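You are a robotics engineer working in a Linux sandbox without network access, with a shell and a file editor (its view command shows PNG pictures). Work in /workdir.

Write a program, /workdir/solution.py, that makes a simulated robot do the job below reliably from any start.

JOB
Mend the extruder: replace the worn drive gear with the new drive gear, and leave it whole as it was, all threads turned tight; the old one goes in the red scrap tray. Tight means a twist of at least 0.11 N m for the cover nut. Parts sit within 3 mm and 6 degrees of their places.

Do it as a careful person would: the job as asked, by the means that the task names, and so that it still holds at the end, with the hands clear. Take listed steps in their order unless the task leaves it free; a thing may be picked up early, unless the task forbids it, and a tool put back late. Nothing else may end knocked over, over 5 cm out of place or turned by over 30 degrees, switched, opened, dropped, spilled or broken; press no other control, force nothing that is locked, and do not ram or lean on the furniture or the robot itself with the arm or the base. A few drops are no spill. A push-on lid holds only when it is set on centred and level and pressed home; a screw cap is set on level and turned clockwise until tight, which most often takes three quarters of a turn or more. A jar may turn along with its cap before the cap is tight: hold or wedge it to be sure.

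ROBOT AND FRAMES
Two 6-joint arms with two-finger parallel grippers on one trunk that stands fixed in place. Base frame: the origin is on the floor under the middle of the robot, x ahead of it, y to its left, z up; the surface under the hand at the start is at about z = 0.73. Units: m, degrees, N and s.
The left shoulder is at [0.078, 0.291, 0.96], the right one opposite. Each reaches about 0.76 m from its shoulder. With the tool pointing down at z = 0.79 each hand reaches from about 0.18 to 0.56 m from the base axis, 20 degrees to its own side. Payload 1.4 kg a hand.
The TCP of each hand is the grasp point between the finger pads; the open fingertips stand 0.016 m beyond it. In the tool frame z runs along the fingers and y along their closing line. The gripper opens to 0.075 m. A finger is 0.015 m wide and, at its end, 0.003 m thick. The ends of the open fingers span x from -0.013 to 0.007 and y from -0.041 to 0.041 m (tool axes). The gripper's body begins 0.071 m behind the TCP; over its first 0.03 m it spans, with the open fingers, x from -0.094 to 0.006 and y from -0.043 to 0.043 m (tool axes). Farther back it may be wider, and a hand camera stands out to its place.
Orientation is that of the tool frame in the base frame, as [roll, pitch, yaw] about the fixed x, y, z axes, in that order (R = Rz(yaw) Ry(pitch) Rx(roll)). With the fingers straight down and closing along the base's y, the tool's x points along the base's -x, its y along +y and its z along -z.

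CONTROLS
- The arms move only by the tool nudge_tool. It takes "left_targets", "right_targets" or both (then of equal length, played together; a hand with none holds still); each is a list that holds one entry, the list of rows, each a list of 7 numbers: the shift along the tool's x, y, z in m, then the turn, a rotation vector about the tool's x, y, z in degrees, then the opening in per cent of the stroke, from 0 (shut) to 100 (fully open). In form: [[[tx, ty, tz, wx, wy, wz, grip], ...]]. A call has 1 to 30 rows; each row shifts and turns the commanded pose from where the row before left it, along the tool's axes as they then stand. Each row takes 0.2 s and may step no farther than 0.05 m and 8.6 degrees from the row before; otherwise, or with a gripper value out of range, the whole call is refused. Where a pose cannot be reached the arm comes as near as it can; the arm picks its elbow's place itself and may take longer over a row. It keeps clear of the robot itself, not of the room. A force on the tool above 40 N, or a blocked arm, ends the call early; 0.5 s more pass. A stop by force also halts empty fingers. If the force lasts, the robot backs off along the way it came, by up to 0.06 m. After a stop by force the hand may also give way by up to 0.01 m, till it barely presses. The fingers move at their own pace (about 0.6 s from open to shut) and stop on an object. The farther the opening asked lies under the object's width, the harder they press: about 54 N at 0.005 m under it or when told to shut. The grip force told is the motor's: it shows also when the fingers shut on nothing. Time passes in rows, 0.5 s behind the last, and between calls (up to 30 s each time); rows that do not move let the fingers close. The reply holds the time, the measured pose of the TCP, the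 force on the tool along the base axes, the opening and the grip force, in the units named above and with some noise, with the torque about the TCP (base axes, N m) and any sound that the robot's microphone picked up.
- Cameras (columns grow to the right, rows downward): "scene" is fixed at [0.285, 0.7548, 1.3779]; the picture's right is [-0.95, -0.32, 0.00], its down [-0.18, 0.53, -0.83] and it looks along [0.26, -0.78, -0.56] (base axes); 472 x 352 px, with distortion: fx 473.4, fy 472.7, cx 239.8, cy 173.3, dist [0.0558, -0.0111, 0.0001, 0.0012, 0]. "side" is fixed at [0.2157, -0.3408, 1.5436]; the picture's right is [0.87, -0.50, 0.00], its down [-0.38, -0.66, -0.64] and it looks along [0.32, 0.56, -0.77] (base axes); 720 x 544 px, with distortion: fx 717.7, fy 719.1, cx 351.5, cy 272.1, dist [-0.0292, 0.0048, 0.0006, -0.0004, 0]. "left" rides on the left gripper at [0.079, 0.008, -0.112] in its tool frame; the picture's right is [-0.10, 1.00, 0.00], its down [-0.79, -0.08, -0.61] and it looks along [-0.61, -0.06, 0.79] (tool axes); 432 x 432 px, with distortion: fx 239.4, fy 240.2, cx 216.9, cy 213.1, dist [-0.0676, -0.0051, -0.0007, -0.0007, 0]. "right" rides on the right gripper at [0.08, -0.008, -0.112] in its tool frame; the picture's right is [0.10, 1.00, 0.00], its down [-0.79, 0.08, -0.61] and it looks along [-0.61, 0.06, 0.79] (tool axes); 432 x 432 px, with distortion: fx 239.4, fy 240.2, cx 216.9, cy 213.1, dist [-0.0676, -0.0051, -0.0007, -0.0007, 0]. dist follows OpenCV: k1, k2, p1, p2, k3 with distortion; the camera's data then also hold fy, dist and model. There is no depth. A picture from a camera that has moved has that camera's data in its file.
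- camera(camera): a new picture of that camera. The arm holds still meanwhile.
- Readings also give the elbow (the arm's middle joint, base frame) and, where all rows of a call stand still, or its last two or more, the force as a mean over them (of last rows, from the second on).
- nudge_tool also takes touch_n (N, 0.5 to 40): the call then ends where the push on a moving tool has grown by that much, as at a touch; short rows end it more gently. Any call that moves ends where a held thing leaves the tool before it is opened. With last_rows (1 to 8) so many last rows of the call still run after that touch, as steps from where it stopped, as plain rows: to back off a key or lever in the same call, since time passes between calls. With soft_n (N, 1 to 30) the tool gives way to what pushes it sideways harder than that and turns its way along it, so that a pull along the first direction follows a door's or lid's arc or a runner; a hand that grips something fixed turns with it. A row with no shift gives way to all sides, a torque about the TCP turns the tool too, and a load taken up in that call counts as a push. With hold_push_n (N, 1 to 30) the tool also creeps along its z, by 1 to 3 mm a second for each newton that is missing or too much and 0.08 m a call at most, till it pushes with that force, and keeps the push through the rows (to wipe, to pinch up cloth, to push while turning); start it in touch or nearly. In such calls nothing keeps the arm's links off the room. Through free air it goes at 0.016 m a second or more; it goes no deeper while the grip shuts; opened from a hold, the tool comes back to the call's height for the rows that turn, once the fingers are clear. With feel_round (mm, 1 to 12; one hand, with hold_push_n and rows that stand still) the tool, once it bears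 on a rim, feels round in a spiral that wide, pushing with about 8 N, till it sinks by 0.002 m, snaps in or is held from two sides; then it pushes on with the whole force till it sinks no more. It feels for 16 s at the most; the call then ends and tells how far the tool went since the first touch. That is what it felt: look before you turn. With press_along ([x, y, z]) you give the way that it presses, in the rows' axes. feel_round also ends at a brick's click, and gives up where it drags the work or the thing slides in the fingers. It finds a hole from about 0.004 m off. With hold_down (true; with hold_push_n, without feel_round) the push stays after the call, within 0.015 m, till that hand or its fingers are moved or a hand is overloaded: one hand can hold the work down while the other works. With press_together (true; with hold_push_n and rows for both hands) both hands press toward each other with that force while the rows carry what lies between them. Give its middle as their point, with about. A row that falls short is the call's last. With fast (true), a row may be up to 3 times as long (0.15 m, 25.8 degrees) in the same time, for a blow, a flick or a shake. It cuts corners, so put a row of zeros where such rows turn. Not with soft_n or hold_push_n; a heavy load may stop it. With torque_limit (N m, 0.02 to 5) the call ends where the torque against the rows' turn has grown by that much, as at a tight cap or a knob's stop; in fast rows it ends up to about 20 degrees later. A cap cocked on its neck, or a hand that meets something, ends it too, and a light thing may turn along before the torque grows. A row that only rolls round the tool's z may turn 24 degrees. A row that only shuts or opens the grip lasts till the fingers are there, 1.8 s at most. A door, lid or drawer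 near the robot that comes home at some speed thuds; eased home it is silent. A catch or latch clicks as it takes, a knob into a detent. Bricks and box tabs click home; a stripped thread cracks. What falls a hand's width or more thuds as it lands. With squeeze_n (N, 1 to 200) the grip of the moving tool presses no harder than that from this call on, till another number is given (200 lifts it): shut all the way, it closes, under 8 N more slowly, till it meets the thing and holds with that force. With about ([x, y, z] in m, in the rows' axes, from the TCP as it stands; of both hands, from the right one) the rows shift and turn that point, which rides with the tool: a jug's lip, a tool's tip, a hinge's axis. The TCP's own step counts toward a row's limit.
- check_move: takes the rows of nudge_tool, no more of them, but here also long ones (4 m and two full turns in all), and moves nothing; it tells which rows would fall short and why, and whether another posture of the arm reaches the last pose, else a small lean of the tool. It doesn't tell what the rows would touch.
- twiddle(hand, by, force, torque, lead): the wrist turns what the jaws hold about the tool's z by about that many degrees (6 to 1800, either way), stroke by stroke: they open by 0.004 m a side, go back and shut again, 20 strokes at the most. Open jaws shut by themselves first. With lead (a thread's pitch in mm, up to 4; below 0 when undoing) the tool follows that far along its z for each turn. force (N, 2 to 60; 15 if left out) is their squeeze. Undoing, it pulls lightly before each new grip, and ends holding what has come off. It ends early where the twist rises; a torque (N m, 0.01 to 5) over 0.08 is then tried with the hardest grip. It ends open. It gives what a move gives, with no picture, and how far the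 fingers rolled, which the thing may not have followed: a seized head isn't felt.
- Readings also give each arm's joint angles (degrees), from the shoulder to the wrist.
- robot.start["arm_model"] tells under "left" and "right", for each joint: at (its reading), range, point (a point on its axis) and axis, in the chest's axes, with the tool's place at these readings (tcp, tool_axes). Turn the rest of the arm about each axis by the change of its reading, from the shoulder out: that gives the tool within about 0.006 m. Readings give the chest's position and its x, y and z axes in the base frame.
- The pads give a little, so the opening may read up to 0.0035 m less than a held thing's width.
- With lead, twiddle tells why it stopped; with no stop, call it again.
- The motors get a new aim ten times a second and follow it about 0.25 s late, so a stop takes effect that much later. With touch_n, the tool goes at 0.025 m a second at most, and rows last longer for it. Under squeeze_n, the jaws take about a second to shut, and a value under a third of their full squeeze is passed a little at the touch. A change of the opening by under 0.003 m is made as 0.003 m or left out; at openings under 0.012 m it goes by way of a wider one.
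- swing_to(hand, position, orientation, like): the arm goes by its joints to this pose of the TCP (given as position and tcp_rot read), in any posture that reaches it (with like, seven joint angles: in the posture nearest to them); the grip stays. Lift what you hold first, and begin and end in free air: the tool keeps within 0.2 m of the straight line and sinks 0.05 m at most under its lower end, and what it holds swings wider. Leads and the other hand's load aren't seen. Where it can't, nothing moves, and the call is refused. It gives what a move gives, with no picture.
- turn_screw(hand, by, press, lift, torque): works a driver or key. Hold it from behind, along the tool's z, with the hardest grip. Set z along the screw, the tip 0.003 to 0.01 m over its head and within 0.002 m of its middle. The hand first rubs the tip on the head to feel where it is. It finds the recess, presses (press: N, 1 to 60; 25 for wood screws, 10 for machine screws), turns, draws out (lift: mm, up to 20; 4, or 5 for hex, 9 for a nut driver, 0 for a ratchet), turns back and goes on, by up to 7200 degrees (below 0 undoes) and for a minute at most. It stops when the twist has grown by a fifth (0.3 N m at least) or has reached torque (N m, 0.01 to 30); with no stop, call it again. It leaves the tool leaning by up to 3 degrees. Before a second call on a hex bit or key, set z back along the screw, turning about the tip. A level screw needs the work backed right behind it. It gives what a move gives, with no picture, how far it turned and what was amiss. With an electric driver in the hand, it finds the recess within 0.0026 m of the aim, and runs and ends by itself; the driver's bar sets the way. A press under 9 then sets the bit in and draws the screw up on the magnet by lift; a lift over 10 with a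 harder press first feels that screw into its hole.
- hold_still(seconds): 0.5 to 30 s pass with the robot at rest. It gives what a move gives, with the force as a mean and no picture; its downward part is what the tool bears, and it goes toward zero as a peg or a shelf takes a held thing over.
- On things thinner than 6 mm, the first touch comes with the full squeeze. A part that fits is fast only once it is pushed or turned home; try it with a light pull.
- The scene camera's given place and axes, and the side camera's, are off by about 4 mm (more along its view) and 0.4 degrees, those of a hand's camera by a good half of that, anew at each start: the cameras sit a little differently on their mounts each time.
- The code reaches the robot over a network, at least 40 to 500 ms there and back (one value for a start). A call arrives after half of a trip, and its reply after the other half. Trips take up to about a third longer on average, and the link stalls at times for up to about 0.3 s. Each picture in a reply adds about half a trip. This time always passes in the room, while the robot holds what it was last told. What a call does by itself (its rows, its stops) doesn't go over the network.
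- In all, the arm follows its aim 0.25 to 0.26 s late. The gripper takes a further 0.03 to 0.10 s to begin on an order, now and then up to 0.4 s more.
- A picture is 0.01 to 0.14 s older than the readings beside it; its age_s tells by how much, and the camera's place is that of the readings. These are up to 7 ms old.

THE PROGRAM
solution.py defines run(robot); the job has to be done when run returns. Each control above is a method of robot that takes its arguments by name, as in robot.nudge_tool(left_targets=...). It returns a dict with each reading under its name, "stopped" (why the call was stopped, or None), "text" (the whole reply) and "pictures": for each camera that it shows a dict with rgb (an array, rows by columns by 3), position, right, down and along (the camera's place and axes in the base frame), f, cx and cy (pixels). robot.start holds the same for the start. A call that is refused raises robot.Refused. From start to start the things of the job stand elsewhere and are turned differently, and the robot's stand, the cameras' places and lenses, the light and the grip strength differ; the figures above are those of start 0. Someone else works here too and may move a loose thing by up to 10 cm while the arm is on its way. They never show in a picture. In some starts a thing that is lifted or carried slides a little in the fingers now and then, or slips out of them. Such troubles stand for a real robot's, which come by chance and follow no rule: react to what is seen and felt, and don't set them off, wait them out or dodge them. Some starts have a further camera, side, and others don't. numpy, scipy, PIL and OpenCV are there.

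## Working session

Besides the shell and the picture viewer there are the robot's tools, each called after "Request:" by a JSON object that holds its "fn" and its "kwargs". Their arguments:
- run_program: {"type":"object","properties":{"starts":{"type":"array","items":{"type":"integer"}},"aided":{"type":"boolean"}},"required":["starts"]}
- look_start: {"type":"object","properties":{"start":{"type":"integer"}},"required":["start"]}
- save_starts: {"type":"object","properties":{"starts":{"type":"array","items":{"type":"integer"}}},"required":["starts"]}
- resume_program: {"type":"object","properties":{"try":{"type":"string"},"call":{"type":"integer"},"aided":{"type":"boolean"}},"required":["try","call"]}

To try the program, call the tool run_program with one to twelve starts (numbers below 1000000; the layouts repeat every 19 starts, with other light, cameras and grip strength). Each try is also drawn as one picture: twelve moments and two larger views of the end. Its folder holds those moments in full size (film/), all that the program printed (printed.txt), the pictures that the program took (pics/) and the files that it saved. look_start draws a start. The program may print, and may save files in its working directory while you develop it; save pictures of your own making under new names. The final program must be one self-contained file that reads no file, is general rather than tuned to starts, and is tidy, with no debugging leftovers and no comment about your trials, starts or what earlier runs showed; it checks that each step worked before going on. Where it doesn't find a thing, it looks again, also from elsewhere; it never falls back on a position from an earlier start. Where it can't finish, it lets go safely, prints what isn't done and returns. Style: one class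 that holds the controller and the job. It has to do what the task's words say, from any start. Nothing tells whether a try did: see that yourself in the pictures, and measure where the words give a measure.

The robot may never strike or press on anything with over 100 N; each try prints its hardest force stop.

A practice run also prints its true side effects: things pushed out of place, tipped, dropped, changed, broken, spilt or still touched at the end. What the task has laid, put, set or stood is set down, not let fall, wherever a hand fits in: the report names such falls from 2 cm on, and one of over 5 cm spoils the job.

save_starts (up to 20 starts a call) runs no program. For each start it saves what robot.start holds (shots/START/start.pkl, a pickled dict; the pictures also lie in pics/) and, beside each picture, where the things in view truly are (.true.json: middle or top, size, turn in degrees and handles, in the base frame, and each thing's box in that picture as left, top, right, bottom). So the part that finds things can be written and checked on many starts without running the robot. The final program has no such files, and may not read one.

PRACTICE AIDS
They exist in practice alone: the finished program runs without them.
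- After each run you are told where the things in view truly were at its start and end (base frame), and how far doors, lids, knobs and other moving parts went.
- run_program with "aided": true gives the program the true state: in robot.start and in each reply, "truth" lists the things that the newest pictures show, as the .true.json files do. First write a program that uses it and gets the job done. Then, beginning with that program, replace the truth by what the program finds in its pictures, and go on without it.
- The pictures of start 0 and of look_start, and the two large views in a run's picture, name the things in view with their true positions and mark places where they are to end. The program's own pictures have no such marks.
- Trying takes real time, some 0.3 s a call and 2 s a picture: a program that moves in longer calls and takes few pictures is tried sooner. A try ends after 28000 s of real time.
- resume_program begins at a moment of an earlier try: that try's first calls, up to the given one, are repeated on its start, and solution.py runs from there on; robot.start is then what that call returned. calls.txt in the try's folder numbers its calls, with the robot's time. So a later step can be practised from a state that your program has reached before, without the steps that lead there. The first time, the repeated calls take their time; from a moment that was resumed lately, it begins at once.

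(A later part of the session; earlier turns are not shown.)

```bash
cd /workdir && sed -n 800,1090p mender.py
```

```text
        seat = self.extruder @ part.seat
        if self.over_extruder(point, 10):
            guesses += [seat @ up(rise) for rise in np.linspace(0, part.entry, 4)]
            guesses += [seat @ up(part.entry) @ spin(tilt, axis) for tilt in (-12, 12) for axis in (0, 1)]
        if not self.measure_loose(picture, part, guesses, 26, 3):
            return False
        if part is self.wheel or part in self.nuts:
            (centre, top), (ring, _) = (self.face_pixels(picture, part, inv(picture['eye']) @ part.pose, share) for share in (0.08, 0.55))
            if top == (picture['rgb'][centre].mean() < 0.6 * picture['rgb'][ring].mean()):
                part.pose = part.pose @ up(2 * middle[2]) @ spin(180, 1)
        off = inv(seat) @ part.pose
        highest = part.entry + 2 if part is self.wheel or part in self.nuts else 4
        on_pin = np.hypot(*off[:2, 3]) < 3.5 and -4 < off[2, 3] < highest and tilt_of(off) < 8
        part.place, part.grounded = 'seat' if on_pin else 'loose', False
        if part is self.wheel:
            part.rise = np.clip(off[2, 3], 0, part.entry)
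        elif part in self.nuts and not on_pin:
            part.rise = THREAD_LENGTH
        return True

    def find(self, part):
        """Looks for a lost part where it was last, and then all round."""
        last = None if part.pose is None else self.under(carry(part.pose, part.shapes[0][1]))
        if last is not None and self.inspect(part, last):
            return
        tried = []
        for picture in self.overviews(self.extruder[:3, 3] - (80, 0, 0) if last is None else last):
            self.tray = self.spot_tray(picture) or self.tray
            if part is self.worn and self.sees_scrap(picture):
                part.place = 'tray'
                return
            points = (self.spot_steel if part.colour == 'steel' else self.spot_coloured)(picture, part)
            for point in [p for p in points if sum(np.linalg.norm(p - old) < 12 for old in tried) < 2][:3]:
                tried.append(point)
                if self.inspect(part, point):
                    return
        raise RuntimeError(f'the {part.name} is not to be found')

    # ------------------------------------------------------------------ planning

    def clearance(self, pose, width, but=None):
        """How near the hand and its line of sight come to the things on the table, 15 mm at most."""
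        faces = [corners[[k, k + 2, k + 4, k + 6]] for corners in self.finger_corners(width) for k in (0, 1)]
        fingers = np.vstack([np.linspace(np.linspace(a, b, 5), np.linspace(c, d, 5), 7).reshape(-1, 3) for a, b, c, d in faces])
        cube = np.array([(x, y, z) for x in np.linspace(-1, 1, 5) for y in np.linspace(-1, 1, 5) for z in (-1, 0, 0.76)])
        housings = carry(pose, np.vstack([middle + cube * half for _, middle, half in (PALM, CAMERA)]))
        points = np.vstack([carry(pose, fingers), carry(pose, np.linspace(self.mount[:3, 3], np.zeros(3), 12)), housings])
        least = min(15, housings[:, 2].min() - self.floor_at(pose[:3, 3]))
        for place, shapes in self.standing(but):
            local = carry(inv(place), points)
            least = min(least, *((np.abs(local - middle) - half).max(1).min() for _, middle, half in shapes))
        return least

    def plan_grasp(self, point, width, but=None, yaws=None, leans=(20, 26, 32, 38), room=1):
        """The tool's pose at a grasp point: in reach, clear of the rest, and leaning as little as may be. Or None."""
        natural = self.heading(point[:2] - self.arm.points[0, :2])
        yaws = natural + np.arange(-90, 91, 15) if yaws is None else yaws
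        options = []
        for lean in leans:
            for yaw in yaws:
                pose = shift(*point) @ hand(yaw, lean)
                clear = self.clearance(pose, width, but)
                if clear > room:
                    options.append((abs(lean - leans[0]) + abs((yaw - natural + 180) % 360 - 180) / 15 - 1.5 * clear, pose))
        options.sort(key=lambda option: option[0])
        return next((pose for spare in (30, 16) for _, pose in options
                     if self.reaches(pose, spare) and self.reaches(up(60) @ pose, 10)), None)

    def stroke_range(self, nut):
        """The widest span of the hand's yaw that the arm reaches at a nut."""
        point = up(nut.hold + 20) @ frame(place=(self.extruder @ nut.seat)[:3, 3])
        low = high = 5 * round(self.heading(point[:2, 3] - self.arm.points[0, :2]) / 5)
        while high - low < 165:
            wider = low - 5 * self.reaches(point @ hand(low - 5), 30), high + 5 * self.reaches(point @ hand(high + 5), 30)
            if wider == (low, high):
                break
            low, high = wider
        if high - low < 60:
            raise RuntimeError(f'the {nut.name} is out of reach')
        return int(low), int(high)

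    def seat_yaw(self, part):
        """The hand's yaw for work at a part's seat, in the extruder's frame."""
        if part in self.nuts:
            return np.mean(self.stroke_range(part)) - yaw_of(self.extruder)
        for yaw in part.yaws:
            if all(self.reaches(self.extruder @ part.seat @ up(part.hold + z) @ hand(yaw), 14) for z in (0, 50)):
                return yaw
        raise RuntimeError(f'the seat of the {part.name} is out of reach')

    def choose_spot(self, picture, part, leans=(20,)):
        """Picks a clear, even spot to set a part down on. The steel nuts show best on a coloured ground."""
        image = cv2.medianBlur(picture['rgb'], 7).astype(np.float32)
        disc = np.array([(x, y, 0) for x in np.arange(-1, 1.01, 0.125) for y in np.arange(-1, 1.01, 0.125) if x * x + y * y <= 1])
        things = picture['hand'] + [(inv(picture['eye']) @ self.extruder, [BULK])]
        radius = {other.name: np.hypot(*other.shapes[0][2][:2]) + (6 if other is self.cover else 14) for other in self.parts}
        taken = [(self.extruder[:3, 3], 62), (self.tray.pose[:3, 3], 64)]
        for other in self.parts:
            if other is not part and (other.pose is not None or other.spot is not None):
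                taken.append((other.spot if other.pose is None else other.pose[:3, 3], radius[other.name]))
        radius, options = radius[part.name], []
        for x in range(-220, 41, 15):
            for y in range(-120, 261, 15):
                point = self.under(self.extruder[:3, 3] + (x, y, 0))
                room = min(np.hypot(*(point - other)[:2]) - size - radius for other, size in taken)
                edges = np.array([(1, 0, 0), (-1, 0, 0), (0, 1, 0), (0, -1, 0)]) * (radius + 10)
                if room < 0 or any(self.floor_at(point + edge) != point[2] for edge in edges):
                    continue
                points = carry(inv(picture['eye']), point + disc * radius)
                pixels = self.project(picture, points).astype(np.float32)
                seen = (pixels > 2).all(1) & (pixels < np.array(image.shape[1::-1]) - 3).all(1) & ~self.hidden(things, points, 3)
                if seen.mean() > 0.9:
                    colours = cv2.remap(image, pixels[None, :, 0], pixels[None, :, 1], cv2.INTER_LINEAR)[0][seen]
                    usual = np.median(colours, 0)
                    uneven = np.abs(colours - usual).max() / usual.max()
                    grey = max(0, 0.3 - np.ptp(usual) / usual.max()) * (part in self.nuts)
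                    options.append((np.hypot(x, y) + 600 * max(0, uneven - 0.25) + 500 * grey - min(room, 15), point))
        for _, point in sorted(options, key=lambda option: option[0]):
            if self.plan_grasp(point + (0, 0, part.hold), part.width + 16, part, leans=leans, room=8) is not None:
                part.spot = point
                return
        raise RuntimeError(f'no free place for the {part.name}')

    def view_of_table(self):
        return next(self.overviews(self.extruder[:3, 3] + (-130, 70, 0)))

    # ------------------------------------------------------------------ handling loose parts

    def close_on(self, part, pose):
        """Shuts the fingers on a part that stands at pose."""
        opening = self.opening
        self.send([part.width - 7])
        if not self.grips(part):
            self.send([opening])
            self.lose(part, pose)
        part.held = inv(self.tool()) @ pose
        part.held[1, 3] = 0

    def let_go(self, place, opening=14):
        """Opens the fingers where they are, and rises clear."""
        part, self.holding, pose = self.holding, None, self.tool()
        part.place, part.pose, part.grounded = place, level(pose @ part.held), True
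        self.send([self.order(pose), part.width + opening] + [self.order(up(z) @ pose) for z in (4, 9, 15, 22, 30)])

    def set_down(self, pose):
        """Lowers the held part from over the tool's pose till the ground bears it, and the tool follows no more."""
        self.glide(up(-1) @ pose, 3)
        for depth in (5, 9, 13, 17, 21):
            before = self.tool()[2, 3]
            self.glide(up(-depth) @ pose, 4)
            if before - self.tool()[2, 3] < 2 and self.tool()[2, 3] - pose[2, 3] + depth > 2.5:
                return
        raise LookupError(f'no ground under the {self.holding.name}')

    def park(self, part):
        """Sets the held part down on its spot."""
        if part.spot is None or self.plan_grasp(part.spot + (0, 0, part.hold), part.width + 16, leans=(20,)) is None:
            self.choose_spot(self.view_of_table(), part)
        grasp = self.plan_grasp(part.spot + (0, 0, part.hold), part.width + 16, leans=(20,))
        for travelled in (False, True):
            pose = shift(*part.spot) @ spin(yaw_of(grasp) - yaw_of(inv(part.held))) @ inv(part.held)
            if not travelled:
                self.travel(up(12) @ pose)
                self.snap()
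        self.set_down(pose)
        self.let_go('loose')

    def pick_up(self, part, point, yaws, leans):
        """Grasps a loose part at a point, following it in the pictures on the way down."""
        plans = (self.plan_grasp(point, part.width + extra, part, yaws, leans, room) for extra, room in ((18, 1), (8, -6)))
        grasp = next((plan for plan in plans if plan is not None), None)
        if grasp is None:
            raise RuntimeError(f'the {part.name} is out of reach')
        if part is self.cover:
            grasp = part.pose @ inv(level(part.pose)) @ grasp
        opening = part.width + (18 if self.clearance(grasp, part.width + 18, part) > 1 else 8)
        approach, lift = inv(part.pose) @ grasp, 0.1 if part.grounded else 3
        self.travel(up(28) @ grasp, opening)
        for attempt in range(5):
            if not self.measure_loose(self.snap(), part, [part.pose], 8 if attempt else 24, lift):
                self.lose(part, part.pose)
            error = gap(self.tool(), part.pose @ approach)
            if np.hypot(*error[:2]) < 1.8 and abs(error[2]) < 1.5:
                break
            self.settle(part.pose @ approach)
        self.close_on(part, part.pose)
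        if self.measure_loose(self.snap(), part, [part.pose], 6, lift):
            part.held = inv(self.tool()) @ part.pose
        part.place, part.trust, self.holding = 'hand', 1, part

    def tip_over(self, part):
        """Gives a round part a quarter turn: picks it up leaning far back, and sets it down leaning forward."""
        forward, (_, middle, half) = (-35, -30, -25), part.shapes[0]

        def lowest(pose):
            return carry(pose, middle)[2] - half[0] * np.hypot(*pose[:2, 2]) - half[2] * abs(pose[2, 2])

        self.choose_spot(self.view_of_table(), part, forward)
        point = np.r_[carry(part.pose, middle)[:2], lowest(part.pose) + 18]
        yaws = None if tilt_of(part.pose) > 135 else self.heading(part.pose[:2, 2]) + np.array([180, 0])
        if yaws is not None and part not in (self.gear, self.worn) and self.plan_grasp(point, part.width + 18, part, yaws[:1], (40, 35)) is not None:
            yaws = yaws[:1]
        self.pick_up(part, point, yaws, (40, 35, 30))
        pose = self.plan_grasp(part.spot + (0, 0, part.hold), part.width + 16, leans=forward)
        pose = up(part.spot[2] - lowest(pose @ part.held)) @ pose
        self.travel(up(12) @ pose)
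        self.set_down(pose)
        self.let_go('lost')
        self.find(part)

    def fetch(self, part):
        """Picks a loose part up, the right way up."""
        for _ in range(5):
            if tilt_of(part.pose) < 35:
                yaws = yaw_of(part.pose) + np.array([-90, 90]) if part is self.cover else None
                return self.pick_up(part, part.pose[:3, 3] + (0, 0, part.hold), yaws, (20, 26, 32, 38))
            self.tip_over(part)
        raise RuntimeError(f'the {part.name} does not stay upright')

    # ------------------------------------------------------------------ handling at the extruder

    def on_pin(self, part):
        return self.extruder @ part.seat @ up(part.rise)

    def at_seat(self, part, rise, yaw):
        """The tool's pose that holds the part so high over its seat; a round part is turned to give the hand that yaw."""
        tool = inv(part.held)
        extra = yaw - yaw_of(tool)
        return self.extruder @ part.seat @ up(rise) @ spin(180 * round(extra / 180) if part is self.cover else extra) @ tool

    def reach_seat(self, part):
        """Brings the open fingers round a part that sits on the extruder."""
        grasp = self.on_pin(part) @ up(part.hold) @ hand(self.seat_yaw(part))
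        self.travel(up(24) @ grasp, part.width + 13)
        self.look()
        self.align(lambda: grasp, 1.5)

    def take_hold(self, part):
        """Shuts the fingers on a part that sits on the extruder, and learns how it lies in them."""
        self.close_on(part, self.on_pin(part))
        rest, picture = self.rest, self.look()
        known = inv(self.tool()) @ self.on_pin(part)
        self.rest, part.held, part.trust = rest, known, 0
        part.place, self.holding = 'hand', part
        self.follow_load(picture, part)
        if not part.sized:
            ray = carry(inv(self.mount) @ known, part.shapes[0][1])
            seen = carry(inv(self.mount) @ part.held, part.shapes[0][1])
            self.rescale(part, 0.7 * (np.linalg.norm(ray) - np.linalg.norm(seen)))
            part.sized = True

    def rise_of(self, part):
        """Looks where the held part is, from its seat. The extruder may give way to it, so that corrects no aim."""
        rest = self.rest
        self.look()
        place, self.rest = (inv(self.extruder @ part.seat) @ self.tool() @ part.held)[:3, 3], rest
        return place

    def pull(self, part, height):
        """Draws the held part up lightly. Where it holds fast, and the extruder comes along, it goes back: False."""
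        start, before = self.tool(), self.rise_of(part)[2]
        self.glide(up(height) @ start)
        if self.rise_of(part)[2] - before > 0.4 * height:
            return True
        self.glide(start)
        return False

    def stroke(self, nut, start, end, squeeze=5.5, **options):
        """Goes back to one yaw with open fingers and turns a nut to the other. Ends with the fingers shut on it."""
        axis = frame(place=self.on_pin(nut)[:3, 3]) @ up(nut.hold)

        def arc(a, b):
            return [self.order(axis @ hand(yaw)) for yaw in np.linspace(a, b, int(np.ceil(abs(b - a) / 22)) + 1)[1:]]

        self.holding, nut.place, now = None, 'seat', yaw_of(self.tool())
        back = [nut.width + 10] + arc(now, start) if abs(now - start) > 10 else []
        done = self.send(back + [nut.width - squeeze] + arc(start, end), **options)
        if not self.grips(nut):
            self.lose(nut, self.on_pin(nut))
        nut.rise = np.clip(nut.rise + (yaw_of(self.tool()) - start) / THREAD_TURN * THREAD_LENGTH, 0, THREAD_LENGTH)
        return done

    def unscrew(self, nut):
        low, high = self.stroke_range(nut)
        for attempt in range(6):
            for _ in range(3 if attempt else 0):
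                self.stroke(nut, low, high, 12)
            while nut.rise < THREAD_LENGTH:
                self.stroke(nut, low, high, 5.5 if nut.rise else 12)
            self.stroke(nut, low, (low + high) / 2)
            self.take_hold(nut)
```

```bash
cd /workdir && sed -n 1090,1340p mender.py; cat harness.py build.py ed.py m1.py lg.py tr.sh
```

```text
            self.take_hold(nut)
            if self.pull(nut, 9):
                return
        raise RuntimeError(f'the {nut.name} does not come off')

    def lift_off(self, part):
        """Takes a part off its pin and holds it clear of the extruder."""
        self.reach_seat(part)
        if part in self.nuts:
            self.unscrew(part)
        else:
            self.take_hold(part)
        if part is self.wheel and not any(self.pull(part, height) for height in (16, 20, 24)):
            raise RuntimeError('the feed wheel does not come off')
        if part not in self.nuts:
            self.glide(self.at_seat(part, part.entry + 7, self.seat_yaw(part)), 2.5)

    def offer(self, part, yaw, attempt):
        """Lowers the held part on its pin; from the second attempt on it also feels round for it."""
        depth = THREAD_LENGTH if part in self.nuts else part.entry - 6

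        def hover():
            return self.at_seat(part, part.entry + 6, yaw)

        if attempt == 0 or np.linalg.norm(gap(hover(), self.tool())[:3]) > 15:
            self.travel(up(16) @ hover())
            self.look()
        self.align(hover, 1.2)
        if attempt:
            touch = self.at_seat(part, part.entry - 2, yaw)
            self.glide(touch, 2)
            angles = np.arange(24) * 0.8 + attempt
            radii = np.sin(np.linspace(0, np.pi, 24)) * min(1.5 + 0.5 * attempt, 4)
            self.send([self.order(shift(r * np.cos(a), r * np.sin(a), 0) @ touch, 0.6, 0.7 * (-1) ** k)
                       for k, (a, r) in enumerate(zip(angles, radii))])
        self.glide(self.at_seat(part, depth, yaw), 1.5, 1.0)

    def learn_from_miss(self, part, place):
        """The held part has stood on top of its pin: that tells its height, and so its distance from the camera."""
        ray = carry(self.tool() @ part.held, part.shapes[0][1]) - (self.tool() @ self.mount)[:3, 3]
        self.rescale(part, 0.6 * np.clip(part.entry - place[2], -2, 2) * np.linalg.norm(ray) / ray[2])

    def slide_home(self, part, yaw):
        """Takes a gear or the cover down its pin. False where it doesn't get to its seat."""
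        self.glide(self.at_seat(part, 0, yaw), 2, 1.5)
        if self.rise_of(part)[2] > 3:
            self.glide(self.at_seat(part, part.entry + 6, yaw), 3)
            return False
        return True

    def press_home(self, part):
        """Pushes the wheel straight down its shaft. False where it isn't fast afterwards."""
        for pushes in (np.r_[np.linspace(2, 28, 14), 28, 28], np.linspace(28, 0, 6)):
            pose = self.tool()
            self.send([self.order(pose, push) for push in pushes])
        self.glide(self.tool())
        return self.rise_of(part)[2] < 2.5 and not self.pull(part, 5)

    def catch_thread(self, nut):
        """Turns the held nut a little way on. False where a light pull then takes it off."""
        low, start = self.stroke_range(nut)[0], self.tool()
        axis, angle = frame(place=(start @ nut.held)[:3, 3]), min(yaw_of(start) - low, 70)
        self.send([self.order(axis @ spin(-yaw) @ inv(axis) @ start, 1.5, 0.3 * (-1) ** k) for k, yaw in enumerate(np.linspace(0, angle, 11))])
        if self.pull(nut, 7):
            return False
        nut.rise = THREAD_LENGTH * (1 - angle / THREAD_TURN)
        return True

    def tighten(self, nut, low):
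        """Turns on in small steps with the hardest grip. True once the twist reads tight twice running."""
        axis = frame(place=(self.extruder @ nut.seat)[:3, 3])
        self.send([0])
        pose, readings = self.tool(), []
        for yaw in np.arange(6, yaw_of(pose) - low, 6):
            self.send([self.order(axis @ spin(-yaw) @ inv(axis) @ pose)] * 3)
            readings.append(self.last['left_moment'][2])
            if len(readings) > 1 and min(readings[-2:]) > TIGHT - 0.04 and readings[-1] > TIGHT:
                return True
        return False

    def screw_down(self, nut):
        """Turns a nut that has caught its thread till it is tight."""
        low, high = self.stroke_range(nut)
        for _ in range(int(1.6 * THREAD_TURN / (high - low)) + 3):
            if not self.stroke(nut, high, low, **({'torque_limit': 0.2} if nut.rise < 0.3 * THREAD_LENGTH else {})) and self.tighten(nut, low):
                nut.held, self.holding = inv(self.tool()) @ self.on_pin(nut), nut
                return
        raise RuntimeError(f'the {nut.name} does not get tight')

    # ------------------------------------------------------------------ the job

    def calibrate(self, guess):
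        """Learns the extruder's pose and the arm's offsets from several views. False where the guess was wrong."""
        self.extruder, views = guess, []
        natural = self.heading(guess[:2, 3] - self.arm.points[0, :2])

        def misses(x):
            extruder = frame(place=x[6:9]) @ guess @ spin(np.degrees(x[9]))
            errors = [gap(self.fk(joints + x[:6]) @ shift(*x[10:]), extruder @ tool) / np.repeat([0.7, 0.014], 3) for joints, tool in views]
            return np.r_[np.ravel(errors), x / np.r_[[0.04] * 6, 20, 20, 4, 0.1, 3, 3, 3]]

        for back, height, yaw, lean in ((30, 110, 0, 10), (0, 65, 0, 20), (15, 60, 75, 20), (15, 60, -75, 20), (60, 60, -20, 26)):
            self.travel(frame(place=self.extruder[:3, 3]) @ spin(natural) @ shift(-back, 0, height) @ hand(yaw, lean), 75)
            picture = self.snap()
            if not views:
                self.extruder = guess = (self.spot_extruder(picture) or [guess])[0]
            pose, quality = self.measure_extruder(picture, 24, (15, 15, 15, 3, 3, 5))
            if quality > 0.5:
                views.append((picture['joints'], inv(pose) @ inv(self.mount)))
                x = least_squares(misses, np.zeros(13), x_scale=[0.01] * 6 + [1, 1, 1, 0.01, 1, 1, 1]).x
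                self.offsets, self.fingers = x[:6], shift(*x[10:])
                self.extruder = frame(place=x[6:9]) @ guess @ spin(np.degrees(x[9]))
            elif not views and not back:
                return False
        return len(views) > 2

    def survey(self, _):
        """Finds the extruder and the tray, and picks spots for the parts."""
        self.park_right_arm()
        first = [self.snap_fixed(name, self.robot.start['pictures'][name]) for name in self.fixed_cameras]
        pictures = chain(first, self.overviews(self.read()[:3, 3] + (150, 0, 0)))
        if not any(self.calibrate(guess) for picture in pictures for guess in self.spot_extruder(picture)[:1]):
            raise RuntimeError('the extruder is not to be found')
        self.find_tray(first)
        view = self.view_of_table()
        self.gear.pose = next((shift(*point) for picture in (view, *first) for point in self.spot_coloured(picture, self.gear)
                               if not self.over_extruder(point, 15)), None)
        for part in (self.cover, *self.nuts, self.wheel):
            self.choose_spot(view, part)

    def take(self, part):
        """Gets a part into the fingers, wherever it is."""
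        if part.place == 'seat':
            self.lift_off(part)
        elif part.place != 'hand':
            self.fetch(part)

    def take_off(self, part):
        if part.place != 'loose' or self.over_extruder(part.pose[:3, 3], 10):
            self.take(part)
            self.park(part)

    def learn_filament_path(self):
        """Sees on which side of the shaft the filament runs, now that the cover is off."""
        self.travel(self.extruder @ up(50) @ hand(self.seat_yaw(self.worn) / 2), 75, False)
        picture, fits = self.snap(), []
        for half_turn in (np.eye(4), spin(180)):
            self.path_shapes = [(kind, carry(half_turn, middle), half) for kind, middle, half in FILAMENT_PATH]
            fits.append((self.measure_extruder(picture, 14, (3, 3, 3, 1, 1, 2))[1], self.path_shapes))
        self.path_shapes = max(fits, key=lambda fit: fit[0])[1]

    def plan_drop(self, part):
        """The tool's pose for setting the held part down in the tray, on the tray's near side."""
        slack = np.maximum(self.tray.half - 33, 0)
        near = np.clip(carry(inv(self.tray.pose), self.arm.points[0])[:2], -slack, slack)
        point = carry(self.tray.pose, (*near, 4 + part.hold))
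        pose = self.plan_grasp(point, part.width + 8, leans=(20, 25, 30, 35, 40, 45), room=0)
        if pose is None:
            raise RuntimeError('the tray is out of reach')
        return up(point[2] - part.hold - (pose @ part.held)[2, 3]) @ pose

    def scrap(self, part):
        if not self.path_shapes:
            self.learn_filament_path()
        if part.place == 'tray' or part.place == 'loose' and self.over_tray(part.pose[:3, 3]):
            part.place = 'tray'
            return
        self.take(part)
        for _ in range(3):
            self.find_tray()
            pose = self.plan_drop(part)
            self.travel(up(30) @ pose)
            tray = self.spot_tray(self.snap())
            if tray and np.linalg.norm(gap(tray.pose, self.tray.pose)[:3]) < 20:
                break
        self.settle(up(10) @ pose)
        self.set_down(pose)
        self.let_go('tray', 8)
        if not self.sees_scrap(self.find_tray()):
            self.lose(part, part.pose)

    def drive_home(self, part, yaw):
        """Makes the held part fast, once it is lowered on its pin. False where it is not on."""
        place = self.rise_of(part)
        if part in self.nuts:
            if part.rise < THREAD_LENGTH or self.catch_thread(part):
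                self.screw_down(part)
                return True
        elif place[2] < part.entry - 2.5:
            return self.press_home(part) if part is self.wheel else self.slide_home(part, yaw)
        self.learn_from_miss(part, place)
        return False

    def put_on(self, part):
        """Sets a part on its pin and makes it fast there."""
        yaw, on_pin = self.seat_yaw(part) + 25 * (part in self.nuts), part.place == 'seat'
        if on_pin and part in (self.gear, self.cover):
            return
        if on_pin:
            self.reach_seat(part)
            self.take_hold(part)
        elif part.place != 'hand':
            self.fetch(part)
        for attempt in range(12):
            if attempt or not on_pin:
                self.offer(part, yaw, attempt)
            if self.drive_home(part, yaw):
                part.rise = 0
                return self.let_go('seat', 10)
        raise RuntimeError(f'the {part.name} does not go on its pin')

    def do(self, step, part):
        """Does a step, and takes it up again from where things lie when its part gets away."""
        for _ in range(8):
            try:
                if part and part.place == 'lost':
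                    self.find(part)
                return getattr(self, step)(part)
            except LookupError as trouble:
                print(f'Trying again: {trouble}.')
        raise RuntimeError('too many attempts')

    def withdraw(self):
        """Sets down or lets go what is held, and takes the hand clear."""
        if self.holding and self.over_extruder(self.tool()[:3, 3]) and self.rise_of(self.holding)[2] < self.holding.entry - 2:
            self.let_go('seat', 10)
        elif self.holding:
            self.park(self.holding)
        self.send([self.opening + 10])
        self.travel(frame(self.tool()[:3, :3], (*self.tool()[:2, 3], TABLE_IN_BASE + 200)), None, False)

    def run(self):
        troubles = RuntimeError, LookupError, self.robot.Refused
        try:
            while self.steps:
                self.do(*self.steps[0])
                self.steps.pop(0)
            print('The extruder is mended.')
        except troubles as trouble:
            left = (step.replace('_', ' ') + (f' the {part.name}' if part else '') for step, part in self.steps)
            print(f'Stopped: {trouble}. Not done:', ', '.join(left))
        try:
            self.withdraw()
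        except troubles as trouble:
            print(f'The hand is not clear: {trouble}.')


def run(robot):
    ExtruderRepair(robot).run()
"development harness: tracing, logging, checkpoints"
import pickle,os,sys,time,traceback
import numpy as np
import mender
from mender import *
np.set_printoptions(precision=1,suppress=True,linewidth=220)
class Tap:
    def __init__(s,robot): s.r=robot;s.n=0;s.start=robot.start;s.Refused=robot.Refused;s.f=open('log.pkl','wb');s.truth={};s.pending=None
    def flush(s):
        if s.pending:
            n,k,kw,r=s.pending
            r=dict(r);r['pictures']={c:{a:b for a,b in p.items() if a not in ('edges',*COLOURS)} for c,p in r.get('pictures',{}).items()}
            pickle.dump((n,k,kw,r),s.f);s.f.flush();s.pending=None
    def __getattr__(s,k):
        f=getattr(s.r,k)
        def g(**kw):
            s.flush();r=f(**kw);s.n+=1;s.pending=(s.n,k,kw,r)
            if k=='camera': s.truth=r.get('truth') or []
            odd=[l for l in r['text'].split('\n') if l and not l.startswith(('left_','right_','chest','clock','left joints','right joints','truth'))]
            if k!='camera' and (odd or r['stopped']): print('      !',s.n,r['stopped'],' | '.join(odd)[:300])
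            return r
        return g
def short(j,x):
    if isinstance(x,SimpleNamespace): return getattr(x,'name','tray')
    if isinstance(x,dict): return 'pic'
    if isinstance(x,np.ndarray) and x.shape==(4,4):
        T=x if j.extruder is None or x[2,3]<400 else inv(j.extruder)@x
        return '<%.1f %.1f %.1f y%.0f t%.0f>'%(*T[:3,3],yaw_of(T),min(tilt_of(T),180-tilt_of(T)))
    if isinstance(x,(tuple,list)): return '('+','.join(short(j,y) for y in x[:6])+')'
    if isinstance(x,(float,np.floating)): return '%.2f'%x
    if callable(x): return 'fn'
    return str(x)
DEPTH=[0]
def state(j):
    r=j.last;s=short(j,j.tool())+' w%.1f g%.0f'%(r['left_width']*1e3,r['left_gripper_force'])+' F'+str(np.array(r['left_ft_force']))+' Mz%.2f'%r['left_moment'][2]
    if j.holding:
        p=j.holding;s+=' part'+short(j,j.tool()@p.held)+' held'+str(p.held[:3,3])+' q%.2f'%p.quality
    return s
NAMES={'feed wheel':'feed wheel','cover':'extruder cover','worn gear':'worn drive gear','new gear':'new drive gear'}
def true_of(j,part):
    T=j.robot.truth;body=[t for t in T if t['name']=='extruder body']
    c=[t for t in T if t['name']==NAMES.get(part.name,'cover nut') and 'centre' in t]
    if not c: return ''
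    me=(j.tool()@part.held if part.place=='hand' else part.pose if part.pose is not None else np.eye(4))[:3,3]
    t=min(c,key=lambda t:np.linalg.norm(np.array(t['centre'])*1e3-me))
    return ' TRUE %s y%.0f t%.0f'%(np.array(t['centre'])*1e3,t['yaw'],t['tilt'])+(' body %s t%.0f'%(np.array(body[0]['centre'])*1e3,body[0]['tilt']) if body else '')
def trace(cls,name,enter=False,extra=None):
    f=getattr(cls,name)
    def g(j,*a,**k):
        head=lambda:'%4d %4.0f '%(j.robot.n,j.last['clock'])+' '*DEPTH[0]+name+'('+','.join(short(j,x) for x in a if not isinstance(x,list))+')'
        if enter: print(head())
        DEPTH[0]+=1
        try: r=f(j,*a,**k)
        finally: DEPTH[0]-=1
        if not enter or r is not None and not callable(r): print(head(),'->',short(j,r) if r is not None else '',extra(j,a,r) if extra else '')
        return r
    setattr(cls,name,g)
def mark(j,name):
    st={k:v for k,v in j.__dict__.items() if k!='robot'};st['_n']=j.robot.n;pickle.dump(st,open(f'ck_{j.robot.n}.pkl','wb'));print('MARK',name,'call',j.robot.n)
def checkpoint(cls,name):
    f=getattr(cls,name)
    def g(j,part,*a):
        mark(j,name+' '+short(j,part));return f(j,part,*a)
    setattr(cls,name,g)
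def note(j,a,r):
    p=a[0];p.setdefault('fits',[]).append(('extruder',r,j.path_shapes,[(q.name,q.place) for q in j.parts]));return ''
def note_load(j,a,r):
    a[0].setdefault('fits',[]).append(('load',inv(j.mount)@a[1].held,a[1].shapes,a[1].quality));return 'held'+str(a[1].held[:3,3])+' raw'+str((j.mount@[f for f in a[0]['fits'] if f[0]=='raw'][-1][1])[:3,3])+' q%.2f'%a[1].quality
def note_loose(j,a,r):
    if a[1].pose is None: return 'q%.2f'%a[1].quality
    a[0].setdefault('fits',[]).append(('loose',inv(a[0]['eye'])@a[1].pose,a[1].shapes,a[1].quality));return str(carry(a[1].pose,a[1].shapes[0][1]))+short(j,a[1].pose)+' q%.2f'%a[1].quality+true_of(j,a[1])
def note_fit(f):
    def g(j,picture,*a,**k):
        r=f(j,picture,*a,**k);picture.setdefault('fits',[]).append(('raw',r[0],a[1].shapes,r[1]));return r
    return g
def instrument(X):
    X.fit_part=note_fit(X.fit_part)
    S=lambda j,a,r:state(j)
    for n in('survey','take_off','scrap','put_on','calibrate','park','fetch','pick_up','tip_over','unscrew','lift_off','offer','drive_home','catch_thread','screw_down','tighten','pull','set_down','let_go','reach_seat','find','inspect','press_home','slide_home','withdraw','find_extruder'):
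        if hasattr(X,n): trace(X,n,True)
    for n in('travel','settle','glide','stroke','close_on'): trace(X,n,extra=S)
    trace(X,'look',extra=lambda j,a,r:state(j)+' rest'+str(j.rest*[1,1,1,57.3,57.3,57.3])+(true_of(j,j.holding) if j.holding else ''))
    trace(X,'measure_extruder',extra=note);trace(X,'follow_load',extra=note_load);trace(X,'measure_loose',extra=note_loose)
    trace(X,'spot_tray',extra=lambda j,a,r:(str(r.pose[:3,3])+str(r.half*2)) if r else '')
    trace(X,'rescale',extra=lambda j,a,r:'size %.2f'%a[0].shapes[0][2][0])
    for n in('spot_extruder','spot_coloured','spot_steel','sees_scrap'): trace(X,n)
    trace(X,'choose_spot',extra=lambda j,a,r:str(a[1].spot)+' E'+str(j.extruder[:3,3])+' off'+str(np.degrees(j.offsets))+str(j.fingers[:3,3]))
    f=X.do
    def do(j,step,part):
        mark(j,step+' '+short(j,part));return f(j,step,part)
    X.do=do
def upgrade(j):
    if hasattr(j,'doubt'): return
    j.doubt=1.0
    for p in j.parts:
        p.entry-=p.seat[2,3];p.sized=True;p.rise=THREAD_LENGTH if p in j.nuts and p.place!='seat' else 0.0
        if p in (j.gear,j.worn): p.shapes=GEAR
    j.wheel.shapes=WHEEL
    for p in j.parts: p.colour=p.colour or 'steel'
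    l,w=j.tray.shape[2][:2]*2;j.tray.half=np.array([l,w])/2
    j.tray.walls=[wall for k in (-1, 1) for wall in (box((k * (l / 2 - 3), 0, 11), (6, w, 22)),box((0, k * (w / 2 - 3), 11), (l, 6, 22)))]
def go(robot,resume=None,main=None):
    X=ExtruderRepair;instrument(X);t=Tap(robot)
    if resume is None: j=X(t);print('mount',gap(j.mount,j.given_mount)*[1,1,1,57.3,57.3,57.3])
    else:
        j=X.__new__(X);st=pickle.load(open('/workdir/runs/'+resume,'rb'));j.__dict__.update(st);j.robot=t;t.n=st['_n'];upgrade(j)
    try: (main or X.run)(j)
    except Exception: traceback.print_exc(file=sys.stdout)
    t.flush();print('cpu',time.process_time(),'clock',j.last['clock'])
"build.py [resume checkpoint] [main file]: solution.py = mender + harness"
import sys
m=open('/workdir/mender.py').read();h=open('/workdir/harness.py').read()
m=m[:m.index('\ndef run(robot):')]
h=h.replace('import mender\n','').replace('from mender import *\n','')
ck=repr(sys.argv[1]) if len(sys.argv)>1 and sys.argv[1]!='-' else 'None'
main=open(sys.argv[2]).read() if len(sys.argv)>2 else 'main=None\n'
open('/workdir/solution.py','w').write(m+'\n'+h+'\n'+main+f'\ndef run(robot):\n    go(robot,{ck},main)\n')
class Ed:
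    def __init__(s,f='/workdir/mender.py'): s.f=f;s.s=open(f).read()
    def rep(s,a,b,n=1):
        assert s.s.count(a)==n,(a,s.s.count(a));s.s=s.s.replace(a,b)
    def between(s,a,b,new):
        assert s.s.count(a)==1,(a,s.s.count(a));i=s.s.index(a);k=s.s.index(b,i+1);s.s=s.s[:i]+new+s.s[k:]
    def save(s): compile(s.s,s.f,'exec');open(s.f,'w').write(s.s)
def main(j):
    def safe(f,*a):
        try: return f(*a)
        except (LookupError,RuntimeError) as e: print('EXC',repr(e))
    safe(j.do,'put_on',j.wheel)
    n=j.nuts[1]
    safe(j.take,n)
    n.spot=j.under(j.extruder[:3,3]+(-70,-90,0));j.park(n)
    for p in j.overviews(n.pose[:3,3]+(-70,50,0)):
        print('SEES',j.sees_scrap(p))
    n.place='lost';safe(j.find,n)
    n=j.nuts[0]
    n.pose=n.pose@up(14)@spin(180,1)
    safe(j.tip_over,n);print('POSE',n.pose)
    if n.place=='loose':
        n.pose=n.pose@up(14)@spin(180,1)
        safe(j.tip_over,n);print('POSE',n.pose)
import pickle,glob,numpy as np,cv2
from types import SimpleNamespace
from mender import *
from PIL import Image,ImageDraw
from mont import mont
np.set_printoptions(precision=2,suppress=True,linewidth=200)
def log(run):
    f=open(f'/workdir/runs/{run}/log.pkl','rb');out=[]
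    while True:
        try: out.append(pickle.load(f))
        except EOFError: return out
def ck(run,n=None):
    fs=sorted(glob.glob(f'/workdir/runs/{run}/ck_*.pkl'),key=lambda f:int(f.split('_')[-1][:-4]))
    f=fs[0] if n is None else [f for f in fs if int(f.split('_')[-1][:-4])<=n][-1]
    j=ExtruderRepair.__new__(ExtruderRepair);j.__dict__.update(pickle.load(open(f,'rb')));return j
def pics(run,cam='left'):
    out=[]
    for n,k,kw,r in log(run):
        if k=='camera' and kw['camera']==cam:
            p=r['pictures'][cam];p['n']=n;p['truth']=r.get('truth');p['reply']=r;out.append(p)
    return out
def draw(j,p,items,half=(55,45),z=5,gamma=.75,c=None):
    "items: (pose in camera,shapes,colour)"
    U=[]
    for T,sh,col in items:
        P,D=j.visible_edges(T,sh,p['hand'],1.0);U.append((j.project(p,carry(T,P)),col))
    if c is None: c=np.median(U[0][0],0) if len(U[0][0]) else (216,190)
    crop=[int(c[0]-half[0]),int(c[1]-half[1]),int(c[0]+half[0]),int(c[1]+half[1])]
    im=Image.fromarray((255*(p['rgb']/255.)**gamma).astype(np.uint8)).crop(crop);im=im.resize((int(im.width*z),int(im.height*z)),Image.BICUBIC);d=ImageDraw.Draw(im)
    for u,col in U:
        for x,y in (u+.5-crop[:2])*z: d.ellipse([x-.7,y-.7,x+.7,y+.7],fill=col)
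    return im.rotate(180)
def overlay(j,p,**k):
    items=[]
    for f in p.get('fits',[]):
        if f[0] in('load','loose'): items.insert(0,(f[1],f[2],'lime'))
    e=[f for f in p.get('fits',[]) if f[0]=='extruder']
    if e:
        pl=dict(e[-1][3]);items.append((e[-1][1][0],COVER+BODY[:1] if pl['cover']=='seat' else BODY+e[-1][2],'cyan'))
    return draw(j,p,items,**k) if items else Image.fromarray(p['rgb']).rotate(180)
#!/bin/bash
# tr.sh run from to
awk -v a=${2:-0} -v b=${3:-99999} '{n=($1=="!")?$2:($1=="MARK")?$NF:$1; if(n+0>=a&&n+0<=b)print}' /workdir/runs/$1/printed.txt | grep -v 'measure_extruder(pic,12.*,0\.[5-9].) *$' | awk '{if($3~/^travel/&&p~/settle/){print}else{if(p!="")print p; if($3~/^settle/){p=$0;next}else print}; p=""}' | cut -c1-${W:-215} | sed 's/  */ /g'
```

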